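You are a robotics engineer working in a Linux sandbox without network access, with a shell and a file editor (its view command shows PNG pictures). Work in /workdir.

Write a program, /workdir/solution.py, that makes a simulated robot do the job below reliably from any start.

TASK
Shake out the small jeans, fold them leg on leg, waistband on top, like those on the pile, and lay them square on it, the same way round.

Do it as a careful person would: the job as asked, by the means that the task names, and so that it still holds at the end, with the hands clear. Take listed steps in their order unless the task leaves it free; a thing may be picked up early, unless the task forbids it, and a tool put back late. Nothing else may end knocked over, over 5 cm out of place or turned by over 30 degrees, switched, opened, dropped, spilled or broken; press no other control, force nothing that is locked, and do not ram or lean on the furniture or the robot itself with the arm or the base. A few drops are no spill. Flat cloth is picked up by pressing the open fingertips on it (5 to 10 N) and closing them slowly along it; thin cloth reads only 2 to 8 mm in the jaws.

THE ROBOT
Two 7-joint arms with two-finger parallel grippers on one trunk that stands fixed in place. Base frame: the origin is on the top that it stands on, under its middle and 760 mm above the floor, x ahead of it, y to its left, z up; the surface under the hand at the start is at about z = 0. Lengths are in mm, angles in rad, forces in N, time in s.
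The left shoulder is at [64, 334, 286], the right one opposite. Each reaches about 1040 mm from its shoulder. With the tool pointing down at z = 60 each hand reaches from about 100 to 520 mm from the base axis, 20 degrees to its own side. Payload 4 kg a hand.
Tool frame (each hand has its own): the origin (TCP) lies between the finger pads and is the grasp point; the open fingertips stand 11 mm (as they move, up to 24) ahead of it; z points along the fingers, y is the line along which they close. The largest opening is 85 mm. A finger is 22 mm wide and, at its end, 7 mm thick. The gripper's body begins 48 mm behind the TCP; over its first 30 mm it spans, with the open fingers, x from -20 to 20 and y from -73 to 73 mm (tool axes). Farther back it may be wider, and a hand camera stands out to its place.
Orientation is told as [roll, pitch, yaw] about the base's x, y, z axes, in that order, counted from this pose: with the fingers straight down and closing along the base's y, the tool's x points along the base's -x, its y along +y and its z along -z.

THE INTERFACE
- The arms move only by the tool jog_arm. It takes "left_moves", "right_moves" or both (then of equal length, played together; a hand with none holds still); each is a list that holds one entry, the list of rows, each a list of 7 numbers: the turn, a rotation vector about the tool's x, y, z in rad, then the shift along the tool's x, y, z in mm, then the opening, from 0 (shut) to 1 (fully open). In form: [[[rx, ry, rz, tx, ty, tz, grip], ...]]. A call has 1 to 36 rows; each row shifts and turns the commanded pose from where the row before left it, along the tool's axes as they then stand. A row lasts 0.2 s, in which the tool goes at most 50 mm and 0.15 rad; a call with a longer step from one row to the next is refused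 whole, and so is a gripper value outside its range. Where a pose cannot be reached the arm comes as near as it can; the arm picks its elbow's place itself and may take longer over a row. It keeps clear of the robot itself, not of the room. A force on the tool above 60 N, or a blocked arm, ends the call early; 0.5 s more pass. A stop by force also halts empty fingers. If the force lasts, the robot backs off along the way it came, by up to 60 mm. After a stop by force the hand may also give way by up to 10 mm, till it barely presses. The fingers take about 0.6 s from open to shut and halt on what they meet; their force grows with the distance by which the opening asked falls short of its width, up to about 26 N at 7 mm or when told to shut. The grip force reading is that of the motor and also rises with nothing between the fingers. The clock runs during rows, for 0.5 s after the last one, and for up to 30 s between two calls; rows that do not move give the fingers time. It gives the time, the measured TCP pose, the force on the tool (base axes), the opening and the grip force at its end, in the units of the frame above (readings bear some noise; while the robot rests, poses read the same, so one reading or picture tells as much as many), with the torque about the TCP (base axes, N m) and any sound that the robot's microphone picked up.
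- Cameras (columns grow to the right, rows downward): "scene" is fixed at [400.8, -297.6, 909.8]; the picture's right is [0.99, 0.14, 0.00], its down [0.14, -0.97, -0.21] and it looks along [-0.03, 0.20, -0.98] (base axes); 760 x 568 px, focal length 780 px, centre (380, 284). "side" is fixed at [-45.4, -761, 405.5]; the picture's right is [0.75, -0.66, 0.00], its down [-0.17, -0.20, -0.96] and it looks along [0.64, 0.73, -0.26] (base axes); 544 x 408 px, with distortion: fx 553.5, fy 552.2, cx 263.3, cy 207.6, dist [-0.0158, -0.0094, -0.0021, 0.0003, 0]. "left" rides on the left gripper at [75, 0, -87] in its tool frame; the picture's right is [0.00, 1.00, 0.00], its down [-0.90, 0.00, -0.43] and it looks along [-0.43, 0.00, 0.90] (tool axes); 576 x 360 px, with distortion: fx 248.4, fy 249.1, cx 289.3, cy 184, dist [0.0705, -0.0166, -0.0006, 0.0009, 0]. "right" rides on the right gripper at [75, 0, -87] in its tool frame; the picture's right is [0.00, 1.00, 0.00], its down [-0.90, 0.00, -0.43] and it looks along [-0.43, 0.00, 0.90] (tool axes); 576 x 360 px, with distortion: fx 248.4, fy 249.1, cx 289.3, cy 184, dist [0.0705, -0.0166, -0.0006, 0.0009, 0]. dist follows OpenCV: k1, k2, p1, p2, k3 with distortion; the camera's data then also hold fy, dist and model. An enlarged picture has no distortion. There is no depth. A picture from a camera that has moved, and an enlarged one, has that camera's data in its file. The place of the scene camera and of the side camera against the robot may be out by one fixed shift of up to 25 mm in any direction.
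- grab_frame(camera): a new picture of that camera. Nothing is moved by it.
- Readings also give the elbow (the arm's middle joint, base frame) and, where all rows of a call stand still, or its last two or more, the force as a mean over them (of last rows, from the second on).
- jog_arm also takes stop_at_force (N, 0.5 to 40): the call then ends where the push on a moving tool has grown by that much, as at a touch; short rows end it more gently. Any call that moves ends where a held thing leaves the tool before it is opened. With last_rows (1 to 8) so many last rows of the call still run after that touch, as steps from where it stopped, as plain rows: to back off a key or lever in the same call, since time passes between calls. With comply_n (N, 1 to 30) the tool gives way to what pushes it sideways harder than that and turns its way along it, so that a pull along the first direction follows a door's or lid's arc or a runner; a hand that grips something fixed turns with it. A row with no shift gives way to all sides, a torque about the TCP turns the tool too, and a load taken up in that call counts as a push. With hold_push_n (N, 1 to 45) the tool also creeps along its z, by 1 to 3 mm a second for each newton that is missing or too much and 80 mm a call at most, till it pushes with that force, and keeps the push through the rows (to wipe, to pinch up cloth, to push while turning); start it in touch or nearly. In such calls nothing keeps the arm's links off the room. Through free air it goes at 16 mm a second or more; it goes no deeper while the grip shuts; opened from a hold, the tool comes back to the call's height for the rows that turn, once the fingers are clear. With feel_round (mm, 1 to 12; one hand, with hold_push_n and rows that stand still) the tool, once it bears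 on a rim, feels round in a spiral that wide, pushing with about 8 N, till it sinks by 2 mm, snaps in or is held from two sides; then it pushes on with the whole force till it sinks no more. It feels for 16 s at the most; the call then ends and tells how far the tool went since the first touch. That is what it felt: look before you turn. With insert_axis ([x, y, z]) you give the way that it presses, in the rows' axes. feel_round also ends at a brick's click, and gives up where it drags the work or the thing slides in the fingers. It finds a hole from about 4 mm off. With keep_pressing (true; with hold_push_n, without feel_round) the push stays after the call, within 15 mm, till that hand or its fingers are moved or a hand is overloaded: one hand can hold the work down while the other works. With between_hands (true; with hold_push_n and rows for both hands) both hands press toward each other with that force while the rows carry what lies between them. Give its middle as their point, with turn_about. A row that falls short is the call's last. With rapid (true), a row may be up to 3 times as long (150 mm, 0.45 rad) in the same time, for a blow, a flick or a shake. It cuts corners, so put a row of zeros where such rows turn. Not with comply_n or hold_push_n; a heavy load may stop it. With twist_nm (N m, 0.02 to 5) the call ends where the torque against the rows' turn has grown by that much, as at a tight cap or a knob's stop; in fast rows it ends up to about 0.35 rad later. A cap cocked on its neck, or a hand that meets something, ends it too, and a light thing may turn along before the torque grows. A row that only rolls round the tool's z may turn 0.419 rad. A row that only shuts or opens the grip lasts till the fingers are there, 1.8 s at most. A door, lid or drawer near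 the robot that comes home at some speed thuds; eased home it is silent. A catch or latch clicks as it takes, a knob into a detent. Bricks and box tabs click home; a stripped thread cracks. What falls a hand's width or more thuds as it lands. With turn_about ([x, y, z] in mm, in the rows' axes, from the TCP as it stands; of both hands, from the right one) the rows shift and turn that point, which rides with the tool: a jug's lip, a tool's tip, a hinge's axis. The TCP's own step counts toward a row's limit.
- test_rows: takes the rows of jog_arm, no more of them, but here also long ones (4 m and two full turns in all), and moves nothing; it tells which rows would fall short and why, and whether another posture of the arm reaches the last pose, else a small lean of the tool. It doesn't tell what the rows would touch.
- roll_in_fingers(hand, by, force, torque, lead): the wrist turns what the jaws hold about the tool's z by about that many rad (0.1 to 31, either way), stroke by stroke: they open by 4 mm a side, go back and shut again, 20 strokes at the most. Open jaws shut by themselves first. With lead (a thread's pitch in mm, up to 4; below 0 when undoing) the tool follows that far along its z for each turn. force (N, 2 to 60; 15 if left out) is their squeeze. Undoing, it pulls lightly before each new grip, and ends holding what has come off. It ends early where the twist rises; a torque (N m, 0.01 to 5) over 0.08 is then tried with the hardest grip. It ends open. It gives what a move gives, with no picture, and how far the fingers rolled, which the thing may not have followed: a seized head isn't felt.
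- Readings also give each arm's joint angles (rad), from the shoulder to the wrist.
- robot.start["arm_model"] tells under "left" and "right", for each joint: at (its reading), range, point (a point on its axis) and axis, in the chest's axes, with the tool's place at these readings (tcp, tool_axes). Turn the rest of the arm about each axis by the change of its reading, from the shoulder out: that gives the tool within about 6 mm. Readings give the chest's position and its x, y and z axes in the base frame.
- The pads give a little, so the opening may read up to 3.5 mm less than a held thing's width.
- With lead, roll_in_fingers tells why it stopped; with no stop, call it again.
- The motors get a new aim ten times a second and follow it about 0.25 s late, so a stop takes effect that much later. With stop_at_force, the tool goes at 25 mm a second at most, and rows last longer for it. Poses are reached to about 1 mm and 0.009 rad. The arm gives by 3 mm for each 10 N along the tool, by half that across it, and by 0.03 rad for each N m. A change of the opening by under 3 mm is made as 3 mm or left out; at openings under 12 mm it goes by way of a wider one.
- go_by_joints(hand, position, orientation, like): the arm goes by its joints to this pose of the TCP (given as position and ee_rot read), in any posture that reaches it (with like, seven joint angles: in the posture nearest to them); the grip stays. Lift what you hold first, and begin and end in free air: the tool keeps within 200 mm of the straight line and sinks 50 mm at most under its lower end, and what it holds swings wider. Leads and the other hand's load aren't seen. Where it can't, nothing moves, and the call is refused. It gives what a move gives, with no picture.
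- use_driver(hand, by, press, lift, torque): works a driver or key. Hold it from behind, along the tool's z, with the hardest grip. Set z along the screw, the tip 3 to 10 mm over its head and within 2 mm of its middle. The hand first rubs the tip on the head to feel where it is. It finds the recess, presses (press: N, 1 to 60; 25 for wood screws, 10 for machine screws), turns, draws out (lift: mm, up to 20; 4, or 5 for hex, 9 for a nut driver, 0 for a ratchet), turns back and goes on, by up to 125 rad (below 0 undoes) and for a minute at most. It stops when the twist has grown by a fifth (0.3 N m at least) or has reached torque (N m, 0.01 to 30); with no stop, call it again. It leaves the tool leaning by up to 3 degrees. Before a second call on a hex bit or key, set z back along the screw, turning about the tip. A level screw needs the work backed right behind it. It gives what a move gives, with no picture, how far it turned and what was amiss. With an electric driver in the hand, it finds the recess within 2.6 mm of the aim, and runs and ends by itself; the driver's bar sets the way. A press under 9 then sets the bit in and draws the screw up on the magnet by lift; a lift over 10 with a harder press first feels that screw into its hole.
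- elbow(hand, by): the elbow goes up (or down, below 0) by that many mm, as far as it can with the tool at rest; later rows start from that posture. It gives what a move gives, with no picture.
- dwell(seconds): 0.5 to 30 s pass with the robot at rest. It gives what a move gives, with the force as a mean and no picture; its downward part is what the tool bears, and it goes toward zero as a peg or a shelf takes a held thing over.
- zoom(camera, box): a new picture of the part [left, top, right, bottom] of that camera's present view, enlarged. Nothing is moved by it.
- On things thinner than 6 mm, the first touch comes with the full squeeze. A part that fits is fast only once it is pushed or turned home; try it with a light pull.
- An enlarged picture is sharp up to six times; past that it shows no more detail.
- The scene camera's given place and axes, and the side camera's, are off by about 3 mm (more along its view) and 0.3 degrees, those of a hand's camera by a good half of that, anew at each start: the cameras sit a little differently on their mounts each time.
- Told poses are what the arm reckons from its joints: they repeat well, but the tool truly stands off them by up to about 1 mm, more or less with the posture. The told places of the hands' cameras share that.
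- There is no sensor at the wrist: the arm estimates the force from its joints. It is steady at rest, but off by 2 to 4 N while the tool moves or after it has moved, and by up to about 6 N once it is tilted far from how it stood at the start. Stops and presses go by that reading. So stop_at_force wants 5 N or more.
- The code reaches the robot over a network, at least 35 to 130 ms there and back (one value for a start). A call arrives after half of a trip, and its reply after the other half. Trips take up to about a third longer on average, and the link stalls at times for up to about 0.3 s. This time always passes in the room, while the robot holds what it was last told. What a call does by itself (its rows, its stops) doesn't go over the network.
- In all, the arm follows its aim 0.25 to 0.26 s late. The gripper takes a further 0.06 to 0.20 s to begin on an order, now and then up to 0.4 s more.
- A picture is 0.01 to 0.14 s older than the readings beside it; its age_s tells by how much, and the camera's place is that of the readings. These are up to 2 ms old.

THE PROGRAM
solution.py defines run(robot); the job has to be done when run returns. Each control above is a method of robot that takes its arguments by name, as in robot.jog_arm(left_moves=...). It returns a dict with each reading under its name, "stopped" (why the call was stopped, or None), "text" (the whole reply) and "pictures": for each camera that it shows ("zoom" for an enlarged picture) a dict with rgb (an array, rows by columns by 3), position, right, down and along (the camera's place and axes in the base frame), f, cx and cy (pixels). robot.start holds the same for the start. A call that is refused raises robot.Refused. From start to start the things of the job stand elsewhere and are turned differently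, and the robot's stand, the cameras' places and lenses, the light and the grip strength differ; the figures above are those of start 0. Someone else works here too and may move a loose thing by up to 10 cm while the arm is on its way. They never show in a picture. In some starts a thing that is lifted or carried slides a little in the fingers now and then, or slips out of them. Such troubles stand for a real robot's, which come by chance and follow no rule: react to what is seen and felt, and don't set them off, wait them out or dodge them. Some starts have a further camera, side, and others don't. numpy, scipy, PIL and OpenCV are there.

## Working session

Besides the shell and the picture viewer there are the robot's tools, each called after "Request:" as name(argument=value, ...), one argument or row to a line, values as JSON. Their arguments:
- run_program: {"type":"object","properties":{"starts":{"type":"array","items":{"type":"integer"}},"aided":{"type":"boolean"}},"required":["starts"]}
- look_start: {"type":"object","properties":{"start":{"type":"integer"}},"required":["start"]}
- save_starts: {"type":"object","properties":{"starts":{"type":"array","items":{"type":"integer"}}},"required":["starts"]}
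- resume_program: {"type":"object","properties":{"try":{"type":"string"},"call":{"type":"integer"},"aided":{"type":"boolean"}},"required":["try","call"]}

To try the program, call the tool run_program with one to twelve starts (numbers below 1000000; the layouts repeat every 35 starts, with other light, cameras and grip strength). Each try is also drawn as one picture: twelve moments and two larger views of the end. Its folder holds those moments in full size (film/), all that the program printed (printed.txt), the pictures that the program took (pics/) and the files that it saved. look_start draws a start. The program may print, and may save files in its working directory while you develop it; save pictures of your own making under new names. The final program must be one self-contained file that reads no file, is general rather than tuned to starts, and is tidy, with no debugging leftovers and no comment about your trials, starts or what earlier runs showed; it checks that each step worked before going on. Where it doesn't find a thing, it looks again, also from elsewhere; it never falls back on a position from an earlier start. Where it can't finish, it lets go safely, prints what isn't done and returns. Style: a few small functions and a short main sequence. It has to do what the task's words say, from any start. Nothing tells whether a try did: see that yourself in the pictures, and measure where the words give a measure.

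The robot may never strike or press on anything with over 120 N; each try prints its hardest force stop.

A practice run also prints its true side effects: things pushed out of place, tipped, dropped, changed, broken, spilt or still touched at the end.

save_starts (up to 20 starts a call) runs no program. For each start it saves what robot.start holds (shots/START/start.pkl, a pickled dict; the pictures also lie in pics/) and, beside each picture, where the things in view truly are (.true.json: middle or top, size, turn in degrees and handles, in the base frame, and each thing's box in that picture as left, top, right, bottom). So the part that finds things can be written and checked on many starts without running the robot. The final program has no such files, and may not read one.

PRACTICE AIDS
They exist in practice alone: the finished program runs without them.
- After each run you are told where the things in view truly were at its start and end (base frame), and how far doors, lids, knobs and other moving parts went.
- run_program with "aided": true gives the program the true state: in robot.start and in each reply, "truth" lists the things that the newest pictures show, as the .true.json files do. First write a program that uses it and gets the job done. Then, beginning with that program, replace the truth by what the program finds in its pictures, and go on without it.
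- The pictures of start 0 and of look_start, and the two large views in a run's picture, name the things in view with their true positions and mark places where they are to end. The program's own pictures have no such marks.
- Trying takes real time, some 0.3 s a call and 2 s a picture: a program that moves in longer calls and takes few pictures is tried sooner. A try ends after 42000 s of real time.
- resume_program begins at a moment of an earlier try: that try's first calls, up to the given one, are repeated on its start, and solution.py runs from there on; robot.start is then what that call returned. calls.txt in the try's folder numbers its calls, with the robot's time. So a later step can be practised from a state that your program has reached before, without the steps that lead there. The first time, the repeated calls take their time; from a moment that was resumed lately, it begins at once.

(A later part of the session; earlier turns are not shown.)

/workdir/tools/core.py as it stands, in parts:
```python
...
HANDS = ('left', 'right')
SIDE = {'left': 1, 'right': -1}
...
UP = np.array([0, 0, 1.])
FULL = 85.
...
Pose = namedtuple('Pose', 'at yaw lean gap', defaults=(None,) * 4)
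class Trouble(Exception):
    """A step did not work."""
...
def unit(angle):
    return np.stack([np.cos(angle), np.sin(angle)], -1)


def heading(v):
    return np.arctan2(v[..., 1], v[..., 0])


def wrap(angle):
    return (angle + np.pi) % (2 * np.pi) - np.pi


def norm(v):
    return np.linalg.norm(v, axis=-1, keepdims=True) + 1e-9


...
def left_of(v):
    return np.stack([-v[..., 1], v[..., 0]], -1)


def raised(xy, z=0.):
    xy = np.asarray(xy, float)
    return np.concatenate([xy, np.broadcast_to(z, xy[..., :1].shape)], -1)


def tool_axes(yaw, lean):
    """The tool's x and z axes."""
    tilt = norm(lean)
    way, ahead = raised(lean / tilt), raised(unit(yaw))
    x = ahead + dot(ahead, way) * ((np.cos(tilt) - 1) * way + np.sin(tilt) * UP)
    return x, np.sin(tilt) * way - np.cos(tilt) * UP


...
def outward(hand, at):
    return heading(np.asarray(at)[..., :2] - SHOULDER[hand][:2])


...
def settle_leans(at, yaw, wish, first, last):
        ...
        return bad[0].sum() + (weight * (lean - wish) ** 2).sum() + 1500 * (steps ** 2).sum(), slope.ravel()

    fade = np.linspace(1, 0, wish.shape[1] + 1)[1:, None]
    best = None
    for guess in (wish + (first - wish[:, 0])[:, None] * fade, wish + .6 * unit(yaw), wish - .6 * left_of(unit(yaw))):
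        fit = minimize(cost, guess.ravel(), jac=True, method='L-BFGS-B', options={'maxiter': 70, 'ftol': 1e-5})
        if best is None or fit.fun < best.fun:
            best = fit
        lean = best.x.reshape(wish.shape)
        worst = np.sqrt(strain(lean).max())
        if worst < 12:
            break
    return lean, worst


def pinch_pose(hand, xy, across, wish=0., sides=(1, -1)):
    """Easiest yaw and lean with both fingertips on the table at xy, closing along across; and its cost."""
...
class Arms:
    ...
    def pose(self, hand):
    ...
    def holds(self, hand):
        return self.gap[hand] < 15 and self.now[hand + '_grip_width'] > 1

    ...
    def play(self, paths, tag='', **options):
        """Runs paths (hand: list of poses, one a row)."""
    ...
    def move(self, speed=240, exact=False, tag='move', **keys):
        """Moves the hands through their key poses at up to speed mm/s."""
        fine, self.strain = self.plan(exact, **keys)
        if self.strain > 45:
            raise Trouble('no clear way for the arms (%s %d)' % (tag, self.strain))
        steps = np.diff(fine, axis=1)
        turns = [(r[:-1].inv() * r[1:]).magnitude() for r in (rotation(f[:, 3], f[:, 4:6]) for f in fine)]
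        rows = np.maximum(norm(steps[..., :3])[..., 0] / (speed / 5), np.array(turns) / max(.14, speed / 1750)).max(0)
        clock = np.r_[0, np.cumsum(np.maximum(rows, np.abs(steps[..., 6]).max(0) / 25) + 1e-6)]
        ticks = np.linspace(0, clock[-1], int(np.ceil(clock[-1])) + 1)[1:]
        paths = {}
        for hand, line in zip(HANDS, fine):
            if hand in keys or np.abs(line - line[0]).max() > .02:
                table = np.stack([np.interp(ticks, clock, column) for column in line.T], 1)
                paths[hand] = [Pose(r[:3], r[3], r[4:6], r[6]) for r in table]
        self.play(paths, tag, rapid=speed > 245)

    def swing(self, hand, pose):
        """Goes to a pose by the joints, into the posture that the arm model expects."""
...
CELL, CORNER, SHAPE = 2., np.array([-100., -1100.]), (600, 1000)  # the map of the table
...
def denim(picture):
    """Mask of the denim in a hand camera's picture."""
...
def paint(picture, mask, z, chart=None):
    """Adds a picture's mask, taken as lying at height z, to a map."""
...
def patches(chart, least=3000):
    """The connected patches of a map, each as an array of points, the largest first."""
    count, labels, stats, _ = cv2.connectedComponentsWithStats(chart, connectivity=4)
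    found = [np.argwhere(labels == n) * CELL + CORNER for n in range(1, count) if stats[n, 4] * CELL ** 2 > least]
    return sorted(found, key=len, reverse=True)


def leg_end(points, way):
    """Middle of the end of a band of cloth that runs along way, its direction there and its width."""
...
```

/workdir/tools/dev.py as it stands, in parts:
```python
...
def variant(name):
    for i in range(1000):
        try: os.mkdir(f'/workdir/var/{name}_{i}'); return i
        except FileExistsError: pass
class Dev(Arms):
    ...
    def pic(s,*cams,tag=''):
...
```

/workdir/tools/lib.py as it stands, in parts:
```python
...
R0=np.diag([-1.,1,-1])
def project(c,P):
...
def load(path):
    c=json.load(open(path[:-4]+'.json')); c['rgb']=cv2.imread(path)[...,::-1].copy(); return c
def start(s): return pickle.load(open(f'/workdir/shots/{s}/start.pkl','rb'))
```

```bash
cd /workdir; cat > tools/steps.py <<'E'
from dev import *
NIL=(0,0)
Grip=namedtuple('Grip','width inset push gap onesided')
def tip_reach(gap):
    return 11+57*(np.sqrt(1-(gap/114-.1045)**2)-.7675)
def look_pose(hand,xy,z=400):
    way=outward(hand,xy); return Pose(raised(np.array(xy)-110*unit(way),z),way,.44*unit(way),FULL)
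def pinch(a,spots,g,z=4):
    """spots: hand -> (edge point, inward normal, lean wish, sides)"""
    P={}
    for h,(e,n,wish,sides) in spots.items():
        xy=e+g.inset*n; _,yaw,lean=pinch_pose(h,xy,n,wish,sides); t=norm(lean)[0]
        d=tool_axes(yaw,lean)[1]
        P[h]=Pose(raised(xy+11*np.sin(t)**2*lean/t*0,z+2+11*np.sin(t))-tip_reach(g.width)*d,yaw,lean,g.width)
    a.move(480,True,'over',**{h:[p._replace(at=p.at+110*UP)] for h,p in P.items()})
    a.move(240,True,'down',**{h:[p] for h,p in P.items()})
    a.play({h:[a.pose(h)]*4 for h in P},'press',hold_push_n=g.push)
    n=int(np.ceil((g.width-g.gap)/7)); paths={}
    for h in P:
        p=a.pose(h); way=raised(spots[h][1]); paths[h]=[]
        for k,gap in enumerate(np.linspace(g.width,g.gap,n+1)[1:].tolist()+[g.gap]*2):
            s=(g.width-max(gap,6))/2*g.onesided
            paths[h].append(p._replace(at=p.at+way*(s+.2*(k%2))+UP*(tip_reach(gap)-tip_reach(g.width)),gap=gap))
    a.play(paths,'close',hold_push_n=g.push)
def anchor(g): return g.inset+g.width/2
def release(a,ways,gap=45):
    a.play({h:[a.pose(h)._replace(gap=gap)] for h in ways},'open')
    a.move(240,False,'off',**{h:[Pose(a.pose(h).at+raised(w,100))] for h,w in ways.items()})
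def shake(a,hands,stroke,n=2):
    a.play({h:[a.pose(h)._replace(at=a.pose(h).at+k*np.array(stroke)) for k in [1,1,0,0]*n] for h in hands},'shake',rapid=True)
def trail(a,h,x,y):
    s=SIDE[h]; p=a.pose(h); top=np.array([x,y,1060.]); o='left' if h=='right' else 'right'
    yaw=p.yaw if abs(wrap(p.yaw))<1e-3 else 0.
    a.move(400,False,'lift',**{h:[Pose(p.at+200*UP),Pose(top,outward(h,top),1.9*unit(outward(h,top)))],o:[Pose(),look_pose(o,(420,-s*330))]})
    a.play({h:[a.pose(h)]*3},'wait')
    a.move(200,False,'tail',**{h:[Pose(top+[0,s*110,-55]),Pose(top+[0,s*360,-270],0.,(1.1,0))],o:[Pose(),look_pose(o,(x+50,y-s*20))]})
def spread(a,xc,y0,half,shakes=2):
    X={'left':xc+half,'right':xc-half}
    a.move(350,False,'lift2',**{h:[Pose(a.pose(h).at+(150*UP if a.pose(h).at[2]<200 else 0)),Pose((X[h],y0-250,800),0.,NIL)] for h in HANDS})
    shake(a,HANDS,(0,0,-100),shakes)
    a.pic('side','scene',tag='hang')
    a.move(240,False,'start',**{h:[Pose((X[h],y0,725),0.,NIL)] for h in HANDS})
    a.play({h:[a.pose(h)]*3 for h in HANDS},'wait')
    a.move(220,False,'lay',**{h:[Pose((X[h],y0-110,640),0.,NIL),Pose((X[h],y0-670,70)),Pose((X[h],y0-725,38))] for h in HANDS})
    release(a,{h:np.array([0,-30.]) for h in HANDS})
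def fold(a,ends,g,over=0):
    """ends: hand -> (from edge point, to edge point)"""
    N={h:(t-f)/norm(t-f) for h,(f,t) in ends.items()}
    pinch(a,{h:(ends[h][0],N[h],0,(1,-1)) for h in ends},g)
    K={}
    for h,(f,t) in ends.items():
        s=f+anchor(g)*N[h]; e=t-(anchor(g)-over)*N[h]; r=norm(e-s)[0]/2; z=24+.85*r
        K[h]=[Pose(raised(s+.7*r*N[h],z-10)),Pose(raised(e-.7*r*N[h],z)),Pose(raised(e,42),None,NIL)]
    a.move(160,False,'fold',**K); a.pic('left','right','scene',tag='folded held')
    release(a,{h:25*N[h] for h in ends})
def deposit(a,waist,hem,u,C,e1,g,length):
    """u: from hem to waist"""
    e2=left_of(e1); W=lambda x,y,z:raised(C+x*e1+y*e2,z)
    s=left_of(u)
    pinch(a,{'left':(waist,-u,0,(1,)),'right':(hem,u,-.35,(-1,))},g,z=8)
    turn=wrap(heading(e1)-heading(u)); yaw={h:a.pose(h).yaw+turn for h in HANDS}
    mid=(waist+hem)/2; A=anchor(g); sw=402-A; sh=length-402-A; c=60
    cat=lambda s:(c*np.arcsinh(s/c),np.hypot(s,c)-c)
    (xw,zw),(xh,zh)=cat(sw),cat(sh)
    lean=np.array([0,0.]); lr=.35*e2
    a.move(240,False,'raise',left=[Pose(raised(mid+240*u,200)),Pose(raised(mid+xw*u,zw+150))],right=[Pose(raised(mid-240*u,170)),Pose(raised(mid-xh*u,zh+150))])
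    a.move(240,False,'carry',left=[Pose(W(xw,-1,zw+125),yaw['left'],NIL)],right=[Pose(W(-xh,20,zh+125),yaw['right'],lr)])
    a.play({h:[a.pose(h)]*3 for h in HANDS},'wait'); a.pic('left','right','scene','side',tag='over pile')
    a.move(120,False,'lower',left=[Pose(W(xw,-1,zw+78)),Pose(W(175,-1,78+sw-132-15))],right=[Pose(W(-xh,20,zh+78)),Pose(W(-125,20,78+sh-132-8))])
    a.move(140,False,'hem in',right=[Pose(W(-132+length-540-A,34,105))])
    a.pic('scene','side',tag='hem in')
    release(a,{'right':-20*e2})
    a.move(400,False,'away',right=[Pose(W(20,-250,260)),look_pose('right',C-200*e2+100*e1)])
    a.pic('right',tag='hem released')
    a.move(140,False,'waist over',left=[Pose(W(110,-8,78+sw-132-20)),Pose(W(-132+A,-27,118))])
    a.pic('right','scene','side',tag='waist held')
    release(a,{'left':-10*e1})
E
cat > tools/mock.py <<'E'
import sys,copy,numpy as np,json
sys.path.insert(0,'/workdir/tools')
from lib import *; from kin import Arm
class Mock:
    class Refused(Exception): pass
    def __init__(s,n):
        s.start=start(n); s.r=dict(s.start); s.arm={h:Arm(s.start,h) for h in('left','right')}
        s.q={h:np.array(s.start[h+'_joint angles']) for h in s.arm}; s.t=0; s.trace=[]; s.bad=[]; s.gapmin=1e9
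        th={}
        for c in s.start['pictures']:
            for t in json.load(open(f'/workdir/shots/{n}/pics/000_{c}.true.json'))['things']: th[tuple(t['centre'])]=t
        s.start['truth']=list(th.values())
    def jog_arm(s,left_moves=None,right_moves=None,rapid=False,**kw):
        r=dict(s.r); k=3 if rapid else 1
        for h,m in(('left',left_moves),('right',right_moves)):
            if not m: continue
            assert len(m[0])<=36
            p=np.array(r[h+'_position']); R=Rot.from_euler('xyz',r[h+'_ee_rot']).as_matrix()@R0; n=len(m[0])
            for i,row in enumerate(m[0]):
                assert np.linalg.norm(row[3:6])<=50*k+1e-6 and np.linalg.norm(row[:3])<=.15*k+1e-6 and 0<=row[6]<=1,row
                p=p+R@row[3:6]; R=R@Rot.from_rotvec(row[:3]).as_matrix()
                q=s.q[h].copy(); q[2]*=.8
                s.q[h],e=s.arm[h].ik(p,R,q)
                if e>.01: s.bad.append((round(s.t,1),h,i,round(float(e*300)),np.round(s.q[h],1).tolist()))
            r[h+'_position']=p.round(1).tolist(); r[h+'_ee_rot']=Rot.from_matrix(R@R0).as_euler('xyz').tolist()
            r[h+'_joint angles']=s.q[h].tolist(); r[h+'_grip_width']=round(max(4,row[6]*85),1)
        s.t+=.2*n+.55; r['time_s']=s.t; s.r=r; return r
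    def go_by_joints(s,hand,position,orientation,like):
        r=dict(s.r); s.q[hand],e=s.arm[hand].ik(np.array(position),Rot.from_euler('xyz',orientation).as_matrix()@R0,like); assert e<.01
        r[hand+'_position']=position; r[hand+'_ee_rot']=orientation; r[hand+'_joint angles']=s.q[hand].tolist(); s.t+=3; r['time_s']=s.t; s.r=r; return r
    def grab_frame(s,camera):
        return {'pictures':{camera:s.start['pictures'][camera]},'truth':[]}
    def dwell(s,seconds): s.t+=seconds; return s.r
E
cat > tools/dry1.py <<'E'
import sys; sys.path.insert(0,'/workdir/tools')
import dev; dev.LOG='print'
from steps import *; from mock import Mock
import time
m=Mock(int(sys.argv[1])); a=Dev(m); a.pic=lambda *k,**kw:None
C=np.array(a.T['pile1']['centre'][:2]); px,py=C; t=a.T['jeans']; g=Grip(44,10,7,0,1); V=lambda *x:np.array(x,float)
t0=time.time()
a.swing('left',look_pose('left',C+[120,-30])); a.swing('right',look_pose('right',t['centre'][:2]))
pinch(a,{'right':(V(*t['own_corners'][0][:2]),V(0,1),0,(1,-1))},g)
trail(a,'right',400,60)
pinch(a,{'left':(V(500,40),V(0,-1),0,(1,))},g)
if len(sys.argv)>2:
    a.play({'right':[a.pose('right')._replace(gap=60)]}); trail(a,'left',400,-60)
    pinch(a,{'right':(V(300,-40),V(0,1),0,(-1,))},g)
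xc=min(px+135,420); y0=py-120
spread(a,xc,y0,135)
a.move(480,True,'look',left=[look_pose('left',(xc+30,y0-200))],right=[look_pose('right',(xc+30,y0-560))])
fold(a,{'left':(V(xc+145,y0-80),V(xc-145,y0-80)),'right':(V(xc+199,y0-725),V(xc-199,y0-725))},g)
a.move(480,True,'look',left=[look_pose('left',(xc+30,y0-200))],right=[look_pose('right',(xc+30,y0-560))])
deposit(a,V(xc-72,y0-55),V(xc-134,y0-750),V(0,1),C,V(1,0),g,695)
print(m.bad[:10],time.time()-t0)
E
python3 tools/dry1.py 3 2>&1 | sed -E 's/F\[[^]]*\]//g; s/ w[0-9.]+//g' | cut -c1-200
```

```text
#1 [3.0/0] swing s0 l:[286,366,400]  L[25,4] q[-0.2,-0.5,0.0,2.0,-0.0,1.2,0.0] r:[425,-174,316]  L[0,0] q[-0.2,0.3,-0.8,1.6,0.2,1.4,2.5] 
#2 [6.0/0] swing s0 l:[286,366,400]  L[25,4] q[-0.2,-0.5,0.0,2.0,-0.0,1.2,0.0] r:[359,-123,400]  L[21,14] q[0.6,-0.2,0.0,1.8,-0.0,1.1,0.0] 
#3 [7.3/0] over s2 l:[286,366,400]  L[23,4] q[-0.2,-0.5,0.0,2.0,-0.0,1.3,0.0] r:[464,-206,138]  L[0,0] q[0.4,0.5,0.2,1.9,-0.1,0.8,-0.2] 
#4 [8.5/0] down s0 l:[286,366,400]  L[23,4] q[-0.2,-0.5,0.0,2.0,-0.0,1.3,0.0] r:[464,-206,28]  L[0,0] q[0.4,0.7,0.1,1.9,-0.1,0.5,-0.2] 
#5 [9.8/0] press s0 l:[286,366,400]  L[23,4] q[-0.2,-0.5,0.0,2.0,-0.0,1.3,0.0] r:[464,-206,28]  L[0,0] q[0.4,0.7,0.1,1.9,-0.1,0.5,-0.2] 
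#6 [12.2/0] close s0 l:[286,366,400]  L[23,4] q[-0.2,-0.5,0.0,2.0,-0.0,1.3,0.0] r:[464,-187,30]  L[0,0] q[0.4,0.7,0.1,1.9,-0.1,0.5,-0.3] 
#7 [15.6/0] lift s1 l:[310,330,400]  L[24,1] q[-0.1,-0.5,-0.1,2.0,-0.0,1.2,0.0] r:[400,60,1060]  L[73,84] q[0.5,0.1,-0.5,0.6,0.2,0.5,-0.1] 
#8 [16.7/0] wait s1 l:[310,330,400]  L[24,1] q[-0.1,-0.5,-0.1,2.0,-0.0,1.2,0.0] r:[400,60,1060]  L[73,84] q[0.6,0.1,-0.3,0.6,0.1,0.5,-0.0] 
#9 [20.1/1] tail s5 l:[357,139,400]  L[23,-7] q[0.3,-0.2,-0.3,1.8,0.1,1.1,-0.1] r:[400,-300,790]  L[54,-7] q[0.0,-0.1,-0.3,0.7,0.3,1.7,-0.1] 
#10 [21.4/1] over s0 l:[500,30,138]  L[0,0] q[0.5,0.7,-0.2,1.4,0.2,1.0,-0.7] r:[400,-300,790]  L[54,-7] q[0.0,-0.1,-0.3,0.7,0.3,1.7,-0.1] 
#11 [22.6/1] down s0 l:[500,30,28]  L[0,0] q[0.5,0.9,-0.2,1.5,0.2,0.8,-0.7] r:[400,-300,790]  L[54,-7] q[0.0,-0.1,-0.3,0.7,0.3,1.7,-0.1] 
#12 [23.9/1] press s0 l:[500,30,28]  L[0,0] q[0.5,0.9,-0.1,1.5,0.1,0.8,-0.7] r:[400,-300,790]  L[54,-7] q[0.0,-0.1,-0.3,0.7,0.3,1.7,-0.1] 
#13 [26.3/1] close s0 l:[500,11,30]  L[0,0] q[0.6,0.9,-0.1,1.5,0.1,0.8,-0.7] r:[400,-300,790]  L[54,-7] q[0.0,-0.1,-0.3,0.7,0.3,1.7,-0.1] 
#14 [29.2/1] lift2 s1 l:[545,44,800]  L[53,-39] q[0.4,0.2,-0.0,0.6,-0.2,1.2,-0.5] r:[275,44,800]  L[53,32] q[1.1,0.1,-0.7,0.6,1.1,1.7,-1.2] 
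#15 [31.4/1] shake s1 l:[545,44,800]  L[53,-39] q[0.4,0.2,-0.0,0.6,-0.2,1.2,-0.5] r:[275,44,800]  L[53,32] q[1.3,0.1,-0.4,0.6,1.0,1.7,-1.2] 
#16 [33.1/1] start s0 l:[545,294,725]  L[43,-29] q[-0.3,0.2,0.1,0.6,-0.7,1.7,0.0] r:[275,294,725]  L[38,52] q[1.4,0.4,-0.2,0.6,0.6,1.2,-1.4] 
#17 [34.2/1] wait s0 l:[545,294,725]  L[43,-29] q[-0.3,0.2,0.1,0.6,-0.7,1.7,0.0] r:[275,294,725]  L[38,52] q[1.4,0.4,-0.1,0.6,0.6,1.2,-1.4] 
#18 [39.4/1] lay s1 l:[545,-431,38]  L[23,-34] q[1.0,1.3,0.0,0.6,0.0,0.5,-1.0] r:[275,-431,38]  L[-8,5] q[-0.3,0.5,0.3,2.4,-0.3,0.4,0.8] 
#19 [40.1/1] open s1 l:[545,-431,38]  L[23,-34] q[1.0,1.3,0.0,0.6,0.0,0.5,-1.0] r:[275,-431,38]  L[-8,5] q[-0.3,0.5,0.3,2.4,-0.3,0.4,0.8] 
#20 [41.3/1] off s0 l:[545,-461,138]  L[27,-40] q[1.0,1.2,0.0,0.6,0.0,0.5,-1.1] r:[275,-461,138]  L[-8,5] q[-0.3,0.3,0.3,2.2,-0.1,0.8,0.7] 
#21 [43.4/2] look s0 l:[347,152,400]  L[21,-13] q[0.6,-0.3,0.0,1.9,0.0,1.1,-0.0] r:[332,-284,400]  L[25,4] q[-0.1,-0.4,-0.1,2.0,-0.1,1.2,0.2] 
#22 [45.4/2] over s0 l:[545,214,138]  L[0,0] q[0.3,0.6,0.1,1.6,-0.1,0.9,1.4] r:[599,-431,138]  L[0,0] q[-0.2,0.7,0.1,1.4,-0.1,1.0,-1.3] 
#23 [46.5/2] down s0 l:[545,214,28]  L[0,0] q[0.3,0.8,0.1,1.7,-0.1,0.7,1.4] r:[599,-431,28]  L[0,0] q[-0.2,0.9,0.0,1.5,-0.0,0.8,-1.3] 
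#24 [47.9/2] press s0 l:[545,214,28]  L[0,0] q[0.3,0.8,0.1,1.7,-0.1,0.7,1.4] r:[599,-431,28]  L[0,0] q[-0.2,0.9,0.0,1.5,-0.0,0.8,-1.4] 
#25 [50.2/2] close s0 l:[526,214,30]  L[0,0] q[0.3,0.8,0.0,1.7,-0.0,0.6,1.4] r:[580,-431,30]  L[0,0] q[-0.2,0.8,0.0,1.5,-0.0,0.8,-1.4] 
#26 [53.6/2] fold s0 l:[297,214,42]  L[-6,3] q[0.5,0.5,0.0,2.3,-0.0,0.4,1.1] r:[243,-431,42]  L[-10,5] q[-0.5,0.5,0.0,2.4,-0.0,0.4,-1.0] 
#27 [54.4/2] open s0 l:[297,214,42]  L[-6,3] q[0.5,0.5,0.0,2.3,-0.0,0.4,1.1] r:[243,-431,42]  L[-10,5] q[-0.5,0.5,0.0,2.4,-0.0,0.4,-1.0] 
#28 [55.5/2] off s0 l:[272,214,142]  L[-6,3] q[0.5,0.2,0.0,2.3,-0.0,0.8,1.1] r:[218,-431,142]  L[-10,5] q[-0.5,0.2,0.0,2.4,0.0,0.8,-1.0] 
#29 [57.5/2] look s0 l:[347,152,400]  L[21,-13] q[0.5,-0.3,-0.1,1.9,-0.0,1.1,0.0] r:[332,-284,400]  L[25,4] q[-0.1,-0.4,-0.1,1.9,-0.1,1.2,0.2] 
#30 [58.8/2] over s0 l:[341,229,143]  L[-7,0] q[0.3,0.3,0.0,2.1,-0.1,0.8,-0.2] r:[281,-446,144]  L[-12,0] q[-0.3,0.3,0.2,2.2,0.1,0.9,0.4] 
#31 [60.0/2] down s0 l:[341,229,33]  L[-7,0] q[0.3,0.6,0.0,2.2,-0.1,0.5,-0.2] r:[281,-446,34]  L[-12,0] q[-0.3,0.6,0.1,2.3,0.0,0.5,0.4] 
#32 [61.3/2] press s0 l:[341,229,33]  L[-7,0] q[0.3,0.6,0.0,2.2,-0.1,0.5,-0.2] r:[281,-446,34]  L[-12,0] q[-0.3,0.6,0.1,2.3,0.1,0.5,0.3] 
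#33 [63.7/2] close s0 l:[341,210,35]  L[-7,0] q[0.4,0.6,0.0,2.2,-0.1,0.5,-0.3] r:[281,-427,36]  L[-12,0] q[-0.3,0.6,0.1,2.3,0.1,0.5,0.3] 
#34 [66.2/2] raise s0 l:[307,43,465]  L[-5,-2] q[0.8,0.2,-0.0,1.1,-0.1,1.9,-0.8] r:[307,-239,358]  L[-12,0] q[0.2,0.0,-0.1,1.7,-0.1,1.6,-0.3] 
#35 [69.8/2] carry s0 l:[426,413,440]  L[3,0] q[-0.1,0.1,0.2,1.3,-0.0,1.7,1.8] r:[144,434,333]  L[-20,42] q[1.2,0.7,-0.1,1.0,-0.6,0.9,-2.5] 
#36 [70.9/2] wait s0 l:[426,413,440]  L[3,0] q[-0.1,0.1,0.1,1.3,-0.0,1.7,1.8] r:[144,434,333]  L[-20,42] q[1.2,0.7,-0.1,1.0,-0.7,0.9,-2.5] 
#37 [72.7/2] lower s0 l:[450,413,301]  L[3,0] q[-0.2,0.2,0.1,1.7,-0.0,1.2,1.8] r:[150,434,199]  L[-20,42] q[1.2,0.9,-0.2,1.2,-0.8,0.6,-2.2] 
#38 [74.4/2] hem in s0 l:[450,413,301]  L[3,0] q[-0.2,0.2,0.1,1.7,-0.0,1.2,1.8] r:[266,448,105]  L[-20,42] q[1.0,1.1,-0.1,1.0,-0.9,0.7,-2.0] 
#39 [75.2/2] open s0 l:[450,413,301]  L[3,0] q[-0.2,0.2,0.1,1.7,-0.0,1.2,1.8] r:[266,448,105]  L[-20,42] q[1.0,1.1,-0.1,1.0,-0.9,0.7,-2.0] 
#40 [76.3/2] off s0 l:[450,413,301]  L[3,0] q[-0.2,0.2,0.1,1.7,-0.0,1.2,1.8] r:[266,428,205]  L[-20,42] q[1.1,0.9,-0.0,1.0,-0.9,0.9,-2.2] 
#41 [80.1/2] away s0 l:[450,413,301]  L[3,0] q[-0.2,0.2,0.1,1.7,-0.0,1.2,1.8] r:[320,119,400]  L[0,29] q[0.7,0.2,-0.2,1.5,-0.3,1.1,0.3] 
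#42 [83.2/3] waist over s1 l:[175,387,118]  L[-20,-11] q[-0.4,0.3,0.1,2.4,-0.0,0.8,2.1] r:[320,119,400]  L[0,29] q[0.7,0.2,-0.2,1.5,-0.3,1.1,0.3] 
#43 [84.0/3] open s1 l:[175,387,118]  L[-20,-11] q[-0.4,0.3,0.1,2.4,-0.0,0.8,2.1] r:[320,119,400]  L[0,29] q[0.7,0.2,-0.2,1.5,-0.3,1.1,0.3] 
#44 [85.1/3] off s0 l:[165,387,218]  L[-20,-11] q[-0.5,-0.0,0.1,2.3,-0.0,1.3,2.1] r:[320,119,400]  L[0,29] q[0.7,0.2,-0.2,1.5,-0.3,1.1,0.3] 
[] 2.525136709213257
```

```bash
cd /workdir; python3 - <<'E'
import re
s=open('tools/core.py').read()
s=s.replace("""        lean = best.x.reshape(wish.shape)
""","""        lean = best.x.reshape(wish.shape).copy()
        lean[last, -1] = wish[last, -1]
""")
s=s.replace("np.abs(line - line[0]).max() > .02","np.abs(line - line[0]).max() > .06")
open('tools/core.py','w').write(s)
s=open('tools/steps.py').read()
s=s.replace("Pose(p.at+200*UP),Pose(top,","Pose(p.at+200*UP*(p.at[2]<300)),Pose(top,")
s=s.replace("Pose((X[h],y0,725),0.,NIL)","Pose((X[h],y0,735),0.,NIL)").replace("Pose((X[h],y0-670,70)),Pose((X[h],y0-725,38))","Pose((X[h],y0-665,70)),Pose((X[h],y0-715,38))")
open('tools/steps.py','w').write(s)
E
cat > solution.py <<'E'
import sys; sys.path.insert(0,'/workdir/tools')
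from steps import *
import traceback
V=lambda *x:np.array(x,float)
G=[Grip(50,35,7,0,0),Grip(36,26,7,0,1),Grip(60,10,7,0,1),Grip(50,35,7,8,0),Grip(44,5,7,0,1),Grip(44,10,7,5,1)]
def cloth(pics,C,z=4):
    ch=None
    for p in pics: ch=paint(p,denim(p),z,ch)
    i,j=((C-CORNER)/CELL).astype(int); ch[max(i-85,0):i+85,j-62:j+90]=0
    return patches(ch)[0]
def zoom(a,cam,pic,P,r=90):
    from lib import project
    u=project(pic,raised(P,5)[None])[0]; k=r*pic['f']/np.linalg.norm(raised(P)-pic['position'])
    b=[int(max(u[0]-k*1.3,0)),int(max(u[1]-k,0)),int(min(u[0]+k*1.3,575)),int(min(u[1]+k,359))]
    if b[2]-b[0]>20 and b[3]-b[1]>20: a.robot.zoom(camera=cam,box=b); a.n+=1
def take_tail(a,h,C,g):
    s=SIDE[h]
    for k in range(2):
        pic=a.pic(h,tag='tail'); e,way,w=leg_end(cloth(pic,C),V(0,s)); log('tail',e,way,w); zoom(a,h,pic[0],e)
        back=a.pose(h)
        pinch(a,{h:(e,-way,0,(s,))},g)
        a.move(240,False,'test',**{h:[Pose(a.pose(h).at+50*UP)]}); a.pic(h,'scene',tag='pinched')
        if a.holds(h): return
        g=G[0]; a.move(400,True,'back',**{h:[back]})
    raise Trouble('no tail')
def job(a):
    v=variant('e8')%12; g=G[v%6]; log('variant',v,g)
    t=a.T['jeans']; C=V(*a.T['pile1']['centre'][:2]); px,py=C
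    a.swing('left',look_pose('left',C+[120,-30])); a.swing('right',look_pose('right',t['centre'][:2]))
    a.pic('left','right',tag='heap')
    c=V(*t['centre'][:2]); p=V(*t['own_corners'][0][:2]); u=(c-p)/norm(c-p)
    pinch(a,{'right':(p+[12,0],u,0,(-1,))},Grip(60,15,7,7*(v//2%2),0),z=8)
    trail(a,'right',400,60)
    take_tail(a,'left',C,g)
    if v>=6:
        a.move(400,False,'both',left=[Pose((450,20,750),0.,NIL)])
        a.play({'right':[a.pose('right')._replace(gap=60)]},'let go'); trail(a,'left',400,-60)
        take_tail(a,'right',C,g)
    xc=min(px+135,420); y0=py-105
    spread(a,xc,y0,135)
    def look(tag):
        a.move(480,True,'look',left=[look_pose('left',(xc+40,y0-200))],right=[look_pose('right',(xc+40,y0-560))])
        return a.pic('left','right','scene',tag=tag)[:2]
    pics=look('flat'); t=a.T['jeans']
    K=np.array(t['own_corners'])[:,:2]; H=K[:2][np.argsort(K[:2,0])]; W=K[2:][np.argsort(K[2:,0])]
    for q in H: zoom(a,'right',pics[1],q+(H.mean(0)-q)*.3)
    if t['lies_open']<.8 or norm(W[1]-W[0])<240: return
    u=W.mean(0)-H.mean(0); u/=norm(u)
    fold(a,{'left':(W[1]-22*u,W[0]-22*u),'right':(H[1]+25*u,H[0]+25*u)},g)
    pics=look('strip'); P=cloth(pics,C)
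    zoom(a,'left',pics[0],W[0]+[60,-30],120); zoom(a,'right',pics[1],H[0]+[60,30],120)
    waist,_,ww=leg_end(P,u); hem,_,hw=leg_end(P,-u); L=(waist-hem)@u; log('strip',waist,ww,hem,hw,L)
    deposit(a,waist,hem,u,C,V(1,0),g,L)
    a.move(480,True,'look',left=[look_pose('left',C+[100,0],330)]); pic=a.pic('left','right','scene','side',tag='end'); zoom(a,'left',pic[0],C,190)
def run(robot):
    a=Dev(robot)
    try: job(a)
    except Exception: log(traceback.format_exc()[-600:])
E
python3 tools/dry1.py 3 1 | tail -1; python3 tools/dry1.py 20 | tail -1;  python3 tools/dry1.py 34 1| tail -1; python3 tools/dry1.py 8 | tail -1
python3 - <<'E'
import sys; sys.path.insert(0,'/workdir/tools'); sys.path.insert(0,'/workdir')
from solution import *; from lib import load; import glob
for s in (3,10,15,34):
    f=sorted(glob.glob(f'/workdir/runs/007_start{s}/pics/*_left.png'))[2]
    print(leg_end(cloth([load(f)],V(275,414)),V(0,1)))
E
```

```text
[] 2.933957099914551
[] 2.374971389770508
[] 2.317255735397339
[] 1.8891773223876953
(array([522.26072375,  57.12549187]), array([0.22181877, 0.97508791]), np.float64(140.7730572177481))
(array([490.30624795,  67.8374562 ]), array([0.10329227, 0.99465105]), np.float64(139.7408590383231))
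(array([409.31738433,  72.02113491]), array([-0.39624656,  0.91814414]), np.float64(69.85612870327458))
(array([530.90405191,  51.96994987]), array([0.2901065 , 0.95699437]), np.float64(150.57187486038487))
```

Request:
run_program(
  starts=[3,10,13,15,16,19,24,27,28,31,33,34],
  aided=true,
)

```text
start 3: the program ran to its end; ended at 71 s after 35 calls; force stops 0; side effects: none; picture: runs/008_start3/film.png
truly, at the start (base frame, mm): small blue jeans middle [449.0, -60.0, 27.0], its own corners (two of the hem, then the upper outer ends) [[464.0, -216.0, 19.0], [515.0, -113.0, 24.0], [519.0, 15.0, 10.0], [452.0, -82.0, 6.0]], the middle of its top edge [443.0, -19.0, 2.0], 26% lying open; folded small jeans middle [275.0, 414.0, 40.0], turned 91.0 degrees; folded small jeans middle [281.0, 418.0, 13.0], turned 89.0 degrees
truly, at the end (base frame, mm): small blue jeans middle [429.0, -179.0, 11.0], its own corners (two of the hem, then the upper outer ends) [[315.0, -447.0, 25.0], [591.0, -436.0, 25.0], [599.0, 115.0, 16.0], [430.0, 150.0, 26.0]], the middle of its top edge [509.0, 112.0, 34.0], 63% lying open; folded small jeans middle [275.0, 414.0, 40.0], turned 91.0 degrees

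start 10: the program ran to its end; ended at 100 s after 49 calls; force stops 0; side effects: none; picture: runs/008_start10/film.png
truly, at the start (base frame, mm): small blue jeans middle [456.0, -16.0, 27.0], its own corners (two of the hem, then the upper outer ends) [[489.0, -169.0, 19.0], [528.0, -62.0, 24.0], [518.0, 66.0, 10.0], [462.0, -37.0, 6.0]], the middle of its top edge [446.0, 24.0, 2.0], 26% lying open; folded small jeans middle [275.0, 414.0, 40.0], turned 91.0 degrees; folded small jeans middle [281.0, 418.0, 13.0], turned 89.0 degrees
truly, at the end (base frame, mm): small blue jeans middle [450.0, -141.0, 12.0], its own corners (two of the hem, then the upper outer ends) [[284.0, -428.0, 2.0], [578.0, -400.0, 22.0], [657.0, 133.0, 19.0], [432.0, 197.0, 25.0]], the middle of its top edge [552.0, 170.0, 2.0], 61% lying open; folded small jeans middle [275.0, 414.0, 40.0], turned 91.0 degrees

start 13: the program ran to its end; ended at 162 s after 96 calls; force stops 0; side effects: none; picture: runs/008_start13/film.png
truly, at the start (base frame, mm): small blue jeans middle [518.0, -37.0, 27.0], its own corners (two of the hem, then the upper outer ends) [[486.0, -190.0, 19.0], [565.0, -107.0, 24.0], [607.0, 13.0, 10.0], [514.0, -59.0, 6.0]], the middle of its top edge [525.0, 4.0, 2.0], 26% lying open; folded small jeans middle [325.0, 414.0, 40.0], turned 91.0 degrees; folded small jeans middle [331.0, 418.0, 13.0], turned 89.0 degrees
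truly, at the end (base frame, mm): small blue jeans middle [332.0, 94.0, 22.0], its own corners (two of the hem, then the upper outer ends) [[229.0, -420.0, 9.0], [320.0, 476.0, 65.0], [424.0, 235.0, 22.0], [394.0, 255.0, 17.0]], the middle of its top edge [514.0, 214.0, 2.0], 65% lying open; folded small jeans middle [325.0, 414.0, 40.0], turned 91.0 degrees; folded small jeans middle [331.0, 418.0, 13.0], turned 89.0 degrees

start 15: the program ran to its end; ended at 78 s after 35 calls; force stops 0; side effects: none; picture: runs/008_start15/film.png
truly, at the start (base frame, mm): small blue jeans middle [448.0, -47.0, 27.0], its own corners (two of the hem, then the upper outer ends) [[433.0, -203.0, 19.0], [502.0, -113.0, 24.0], [532.0, 12.0, 10.0], [447.0, -69.0, 6.0]], the middle of its top edge [451.0, -6.0, 2.0], 26% lying open; folded small jeans middle [275.0, 414.0, 40.0], turned 91.0 degrees; folded small jeans middle [282.0, 418.0, 13.0], turned 89.0 degrees
truly, at the end (base frame, mm): small blue jeans middle [427.0, -160.0, 10.0], its own corners (two of the hem, then the upper outer ends) [[318.0, -429.0, 38.0], [534.0, -343.0, 27.0], [511.0, 140.0, 15.0], [435.0, 176.0, 26.0]], the middle of its top edge [549.0, 133.0, 2.0], 61% lying open; folded small jeans middle [275.0, 414.0, 40.0], turned 91.0 degrees

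start 16: the program ran to its end; ended at 55 s after 21 calls; force stops 0; side effects: kid jeans is still touched; picture: runs/008_start16/film.png
truly, at the start (base frame, mm): small blue jeans middle [479.0, -65.0, 27.0], its own corners (two of the hem, then the upper outer ends) [[483.0, -221.0, 19.0], [541.0, -123.0, 24.0], [555.0, 5.0, 10.0], [481.0, -87.0, 6.0]], the middle of its top edge [477.0, -23.0, 2.0], 26% lying open; folded small jeans middle [275.0, 414.0, 40.0], turned 91.0 degrees; folded small jeans middle [281.0, 418.0, 13.0], turned 89.0 degrees
truly, at the end (base frame, mm): small blue jeans middle [342.0, 76.0, 270.0], its own corners (two of the hem, then the upper outer ends) [[284.0, 73.0, 781.0], [626.0, 47.0, 7.0], [332.0, 41.0, 29.0], [157.0, 80.0, 142.0]], the middle of its top edge [244.0, 62.0, 90.0], 24% lying open

start 19: the program ran to its end; ended at 76 s after 35 calls; force stops 0; side effects: none; picture: runs/008_start19/film.png
truly, at the start (base frame, mm): small blue jeans middle [454.0, -35.0, 27.0], its own corners (two of the hem, then the upper outer ends) [[437.0, -190.0, 19.0], [508.0, -101.0, 24.0], [539.0, 24.0, 10.0], [453.0, -57.0, 6.0]], the middle of its top edge [458.0, 6.0, 2.0], 26% lying open; folded small jeans middle [275.0, 414.0, 40.0], turned 91.0 degrees; folded small jeans middle [281.0, 418.0, 13.0], turned 89.0 degrees
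truly, at the end (base frame, mm): small blue jeans middle [434.0, -125.0, 9.0], its own corners (two of the hem, then the upper outer ends) [[262.0, -434.0, 27.0], [579.0, -450.0, 39.0], [603.0, 196.0, 16.0], [357.0, 224.0, 28.0]], the middle of its top edge [473.0, 218.0, 2.0], 77% lying open; folded small jeans middle [275.0, 414.0, 40.0], turned 91.0 degrees

start 24: the program ran to its end; ended at 48 s after 18 calls; force stops 0; side effects: kid jeans is still touched; picture: runs/008_start24/film.png
truly, at the start (base frame, mm): small blue jeans middle [463.0, -43.0, 27.0], its own corners (two of the hem, then the upper outer ends) [[460.0, -199.0, 19.0], [522.0, -104.0, 24.0], [542.0, 22.0, 10.0], [464.0, -65.0, 6.0]], the middle of its top edge [463.0, -2.0, 2.0], 26% lying open; folded small jeans middle [275.0, 414.0, 40.0], turned 91.0 degrees; folded small jeans middle [281.0, 418.0, 13.0], turned 89.0 degrees
truly, at the end (base frame, mm): small blue jeans middle [440.0, -248.0, 269.0], its own corners (two of the hem, then the upper outer ends) [[412.0, -303.0, 765.0], [472.0, -30.0, 2.0], [514.0, -336.0, 38.0], [320.0, -259.0, 137.0]], the middle of its top edge [411.0, -318.0, 89.0], 23% lying open

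start 27: the program ran to its end; ended at 40 s after 18 calls; force stops 0; side effects: kid jeans is still touched; picture: runs/008_start27/film.png
truly, at the start (base frame, mm): small blue jeans middle [422.0, -30.0, 27.0], its own corners (two of the hem, then the upper outer ends) [[428.0, -186.0, 19.0], [484.0, -87.0, 24.0], [497.0, 41.0, 10.0], [424.0, -52.0, 6.0]], the middle of its top edge [419.0, 12.0, 2.0], 26% lying open; folded small jeans middle [275.0, 414.0, 40.0], turned 91.0 degrees; folded small jeans middle [282.0, 418.0, 13.0], turned 89.0 degrees
truly, at the end (base frame, mm): small blue jeans middle [441.0, -234.0, 259.0], its own corners (two of the hem, then the upper outer ends) [[404.0, -302.0, 769.0], [466.0, 27.0, 7.0], [507.0, -286.0, 27.0], [374.0, -383.0, 117.0]], the middle of its top edge [425.0, -312.0, 77.0], 26% lying open; folded small jeans middle [275.0, 414.0, 40.0], turned 91.0 degrees; folded small jeans middle [282.0, 418.0, 13.0], turned 89.0 degrees

start 28: the program ran to its end; ended at 95 s after 49 calls; force stops 0; side effects: none; picture: runs/008_start28/film.png
truly, at the start (base frame, mm): small blue jeans middle [463.0, -60.0, 27.0], its own corners (two of the hem, then the upper outer ends) [[474.0, -215.0, 19.0], [527.0, -115.0, 24.0], [536.0, 13.0, 10.0], [465.0, -81.0, 6.0]], the middle of its top edge [459.0, -18.0, 2.0], 26% lying open; folded small jeans middle [275.0, 414.0, 40.0], turned 91.0 degrees; folded small jeans middle [281.0, 418.0, 13.0], turned 89.0 degrees
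truly, at the end (base frame, mm): small blue jeans middle [431.0, -132.0, 9.0], its own corners (two of the hem, then the upper outer ends) [[221.0, -435.0, 6.0], [579.0, -411.0, 24.0], [617.0, 159.0, 37.0], [410.0, 215.0, 29.0]], the middle of its top edge [523.0, 189.0, 2.0], 75% lying open; folded small jeans middle [275.0, 414.0, 40.0], turned 91.0 degrees

start 31: the program ran to its end; ended at 71 s after 35 calls; force stops 0; side effects: none; picture: runs/008_start31/film.png
truly, at the start (base frame, mm): small blue jeans middle [490.0, -39.0, 27.0], its own corners (two of the hem, then the upper outer ends) [[490.0, -195.0, 19.0], [550.0, -99.0, 24.0], [568.0, 28.0, 10.0], [491.0, -61.0, 6.0]], the middle of its top edge [489.0, 2.0, 2.0], 26% lying open; folded small jeans middle [275.0, 414.0, 40.0], turned 91.0 degrees; folded small jeans middle [281.0, 418.0, 13.0], turned 89.0 degrees
truly, at the end (base frame, mm): small blue jeans middle [429.0, -85.0, 9.0], its own corners (two of the hem, then the upper outer ends) [[266.0, -426.0, 13.0], [576.0, -419.0, 11.0], [573.0, 254.0, 17.0], [328.0, 249.0, 27.0]], the middle of its top edge [444.0, 259.0, 2.0], 71% lying open; folded small jeans middle [275.0, 414.0, 40.0], turned 91.0 degrees

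start 33: the program ran to its end; ended at 36 s after 11 calls; force stops 0; side effects: none; picture: runs/008_start33/film.png
truly, at the start (base frame, mm): small blue jeans middle [466.0, -29.0, 27.0], its own corners (two of the hem, then the upper outer ends) [[494.0, -182.0, 19.0], [536.0, -77.0, 24.0], [531.0, 52.0, 10.0], [471.0, -50.0, 6.0]], the middle of its top edge [458.0, 12.0, 2.0], 26% lying open; folded small jeans middle [275.0, 414.0, 40.0], turned 91.0 degrees; folded small jeans middle [281.0, 418.0, 13.0], turned 89.0 degrees
truly, at the end (base frame, mm): small blue jeans middle [452.0, -209.0, 22.0], its own corners (two of the hem, then the upper outer ends) [[517.0, -414.0, 15.0], [534.0, -16.0, 1.0], [533.0, -268.0, 7.0], [355.0, -324.0, 1.0]], the middle of its top edge [446.0, -275.0, 2.0], 34% lying open

start 34: the program ran to its end; ended at 57 s after 23 calls; force stops 0; side effects: none; picture: runs/008_start34/film.png
truly, at the start (base frame, mm): small blue jeans middle [575.0, -35.0, 27.0], its own corners (two of the hem, then the upper outer ends) [[572.0, -191.0, 19.0], [634.0, -96.0, 24.0], [654.0, 31.0, 10.0], [576.0, -57.0, 6.0]], the middle of its top edge [575.0, 6.0, 2.0], 26% lying open; folded small jeans middle [375.0, 414.0, 40.0], turned 91.0 degrees; folded small jeans middle [381.0, 418.0, 13.0], turned 89.0 degrees
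truly, at the end (base frame, mm): small blue jeans middle [453.0, -90.0, 21.0], its own corners (two of the hem, then the upper outer ends) [[374.0, -313.0, 6.0], [555.0, -50.0, 3.0], [406.0, 5.0, 1.0], [495.0, -157.0, 11.0]], the middle of its top edge [510.0, -74.0, 2.0], 34% lying open
```

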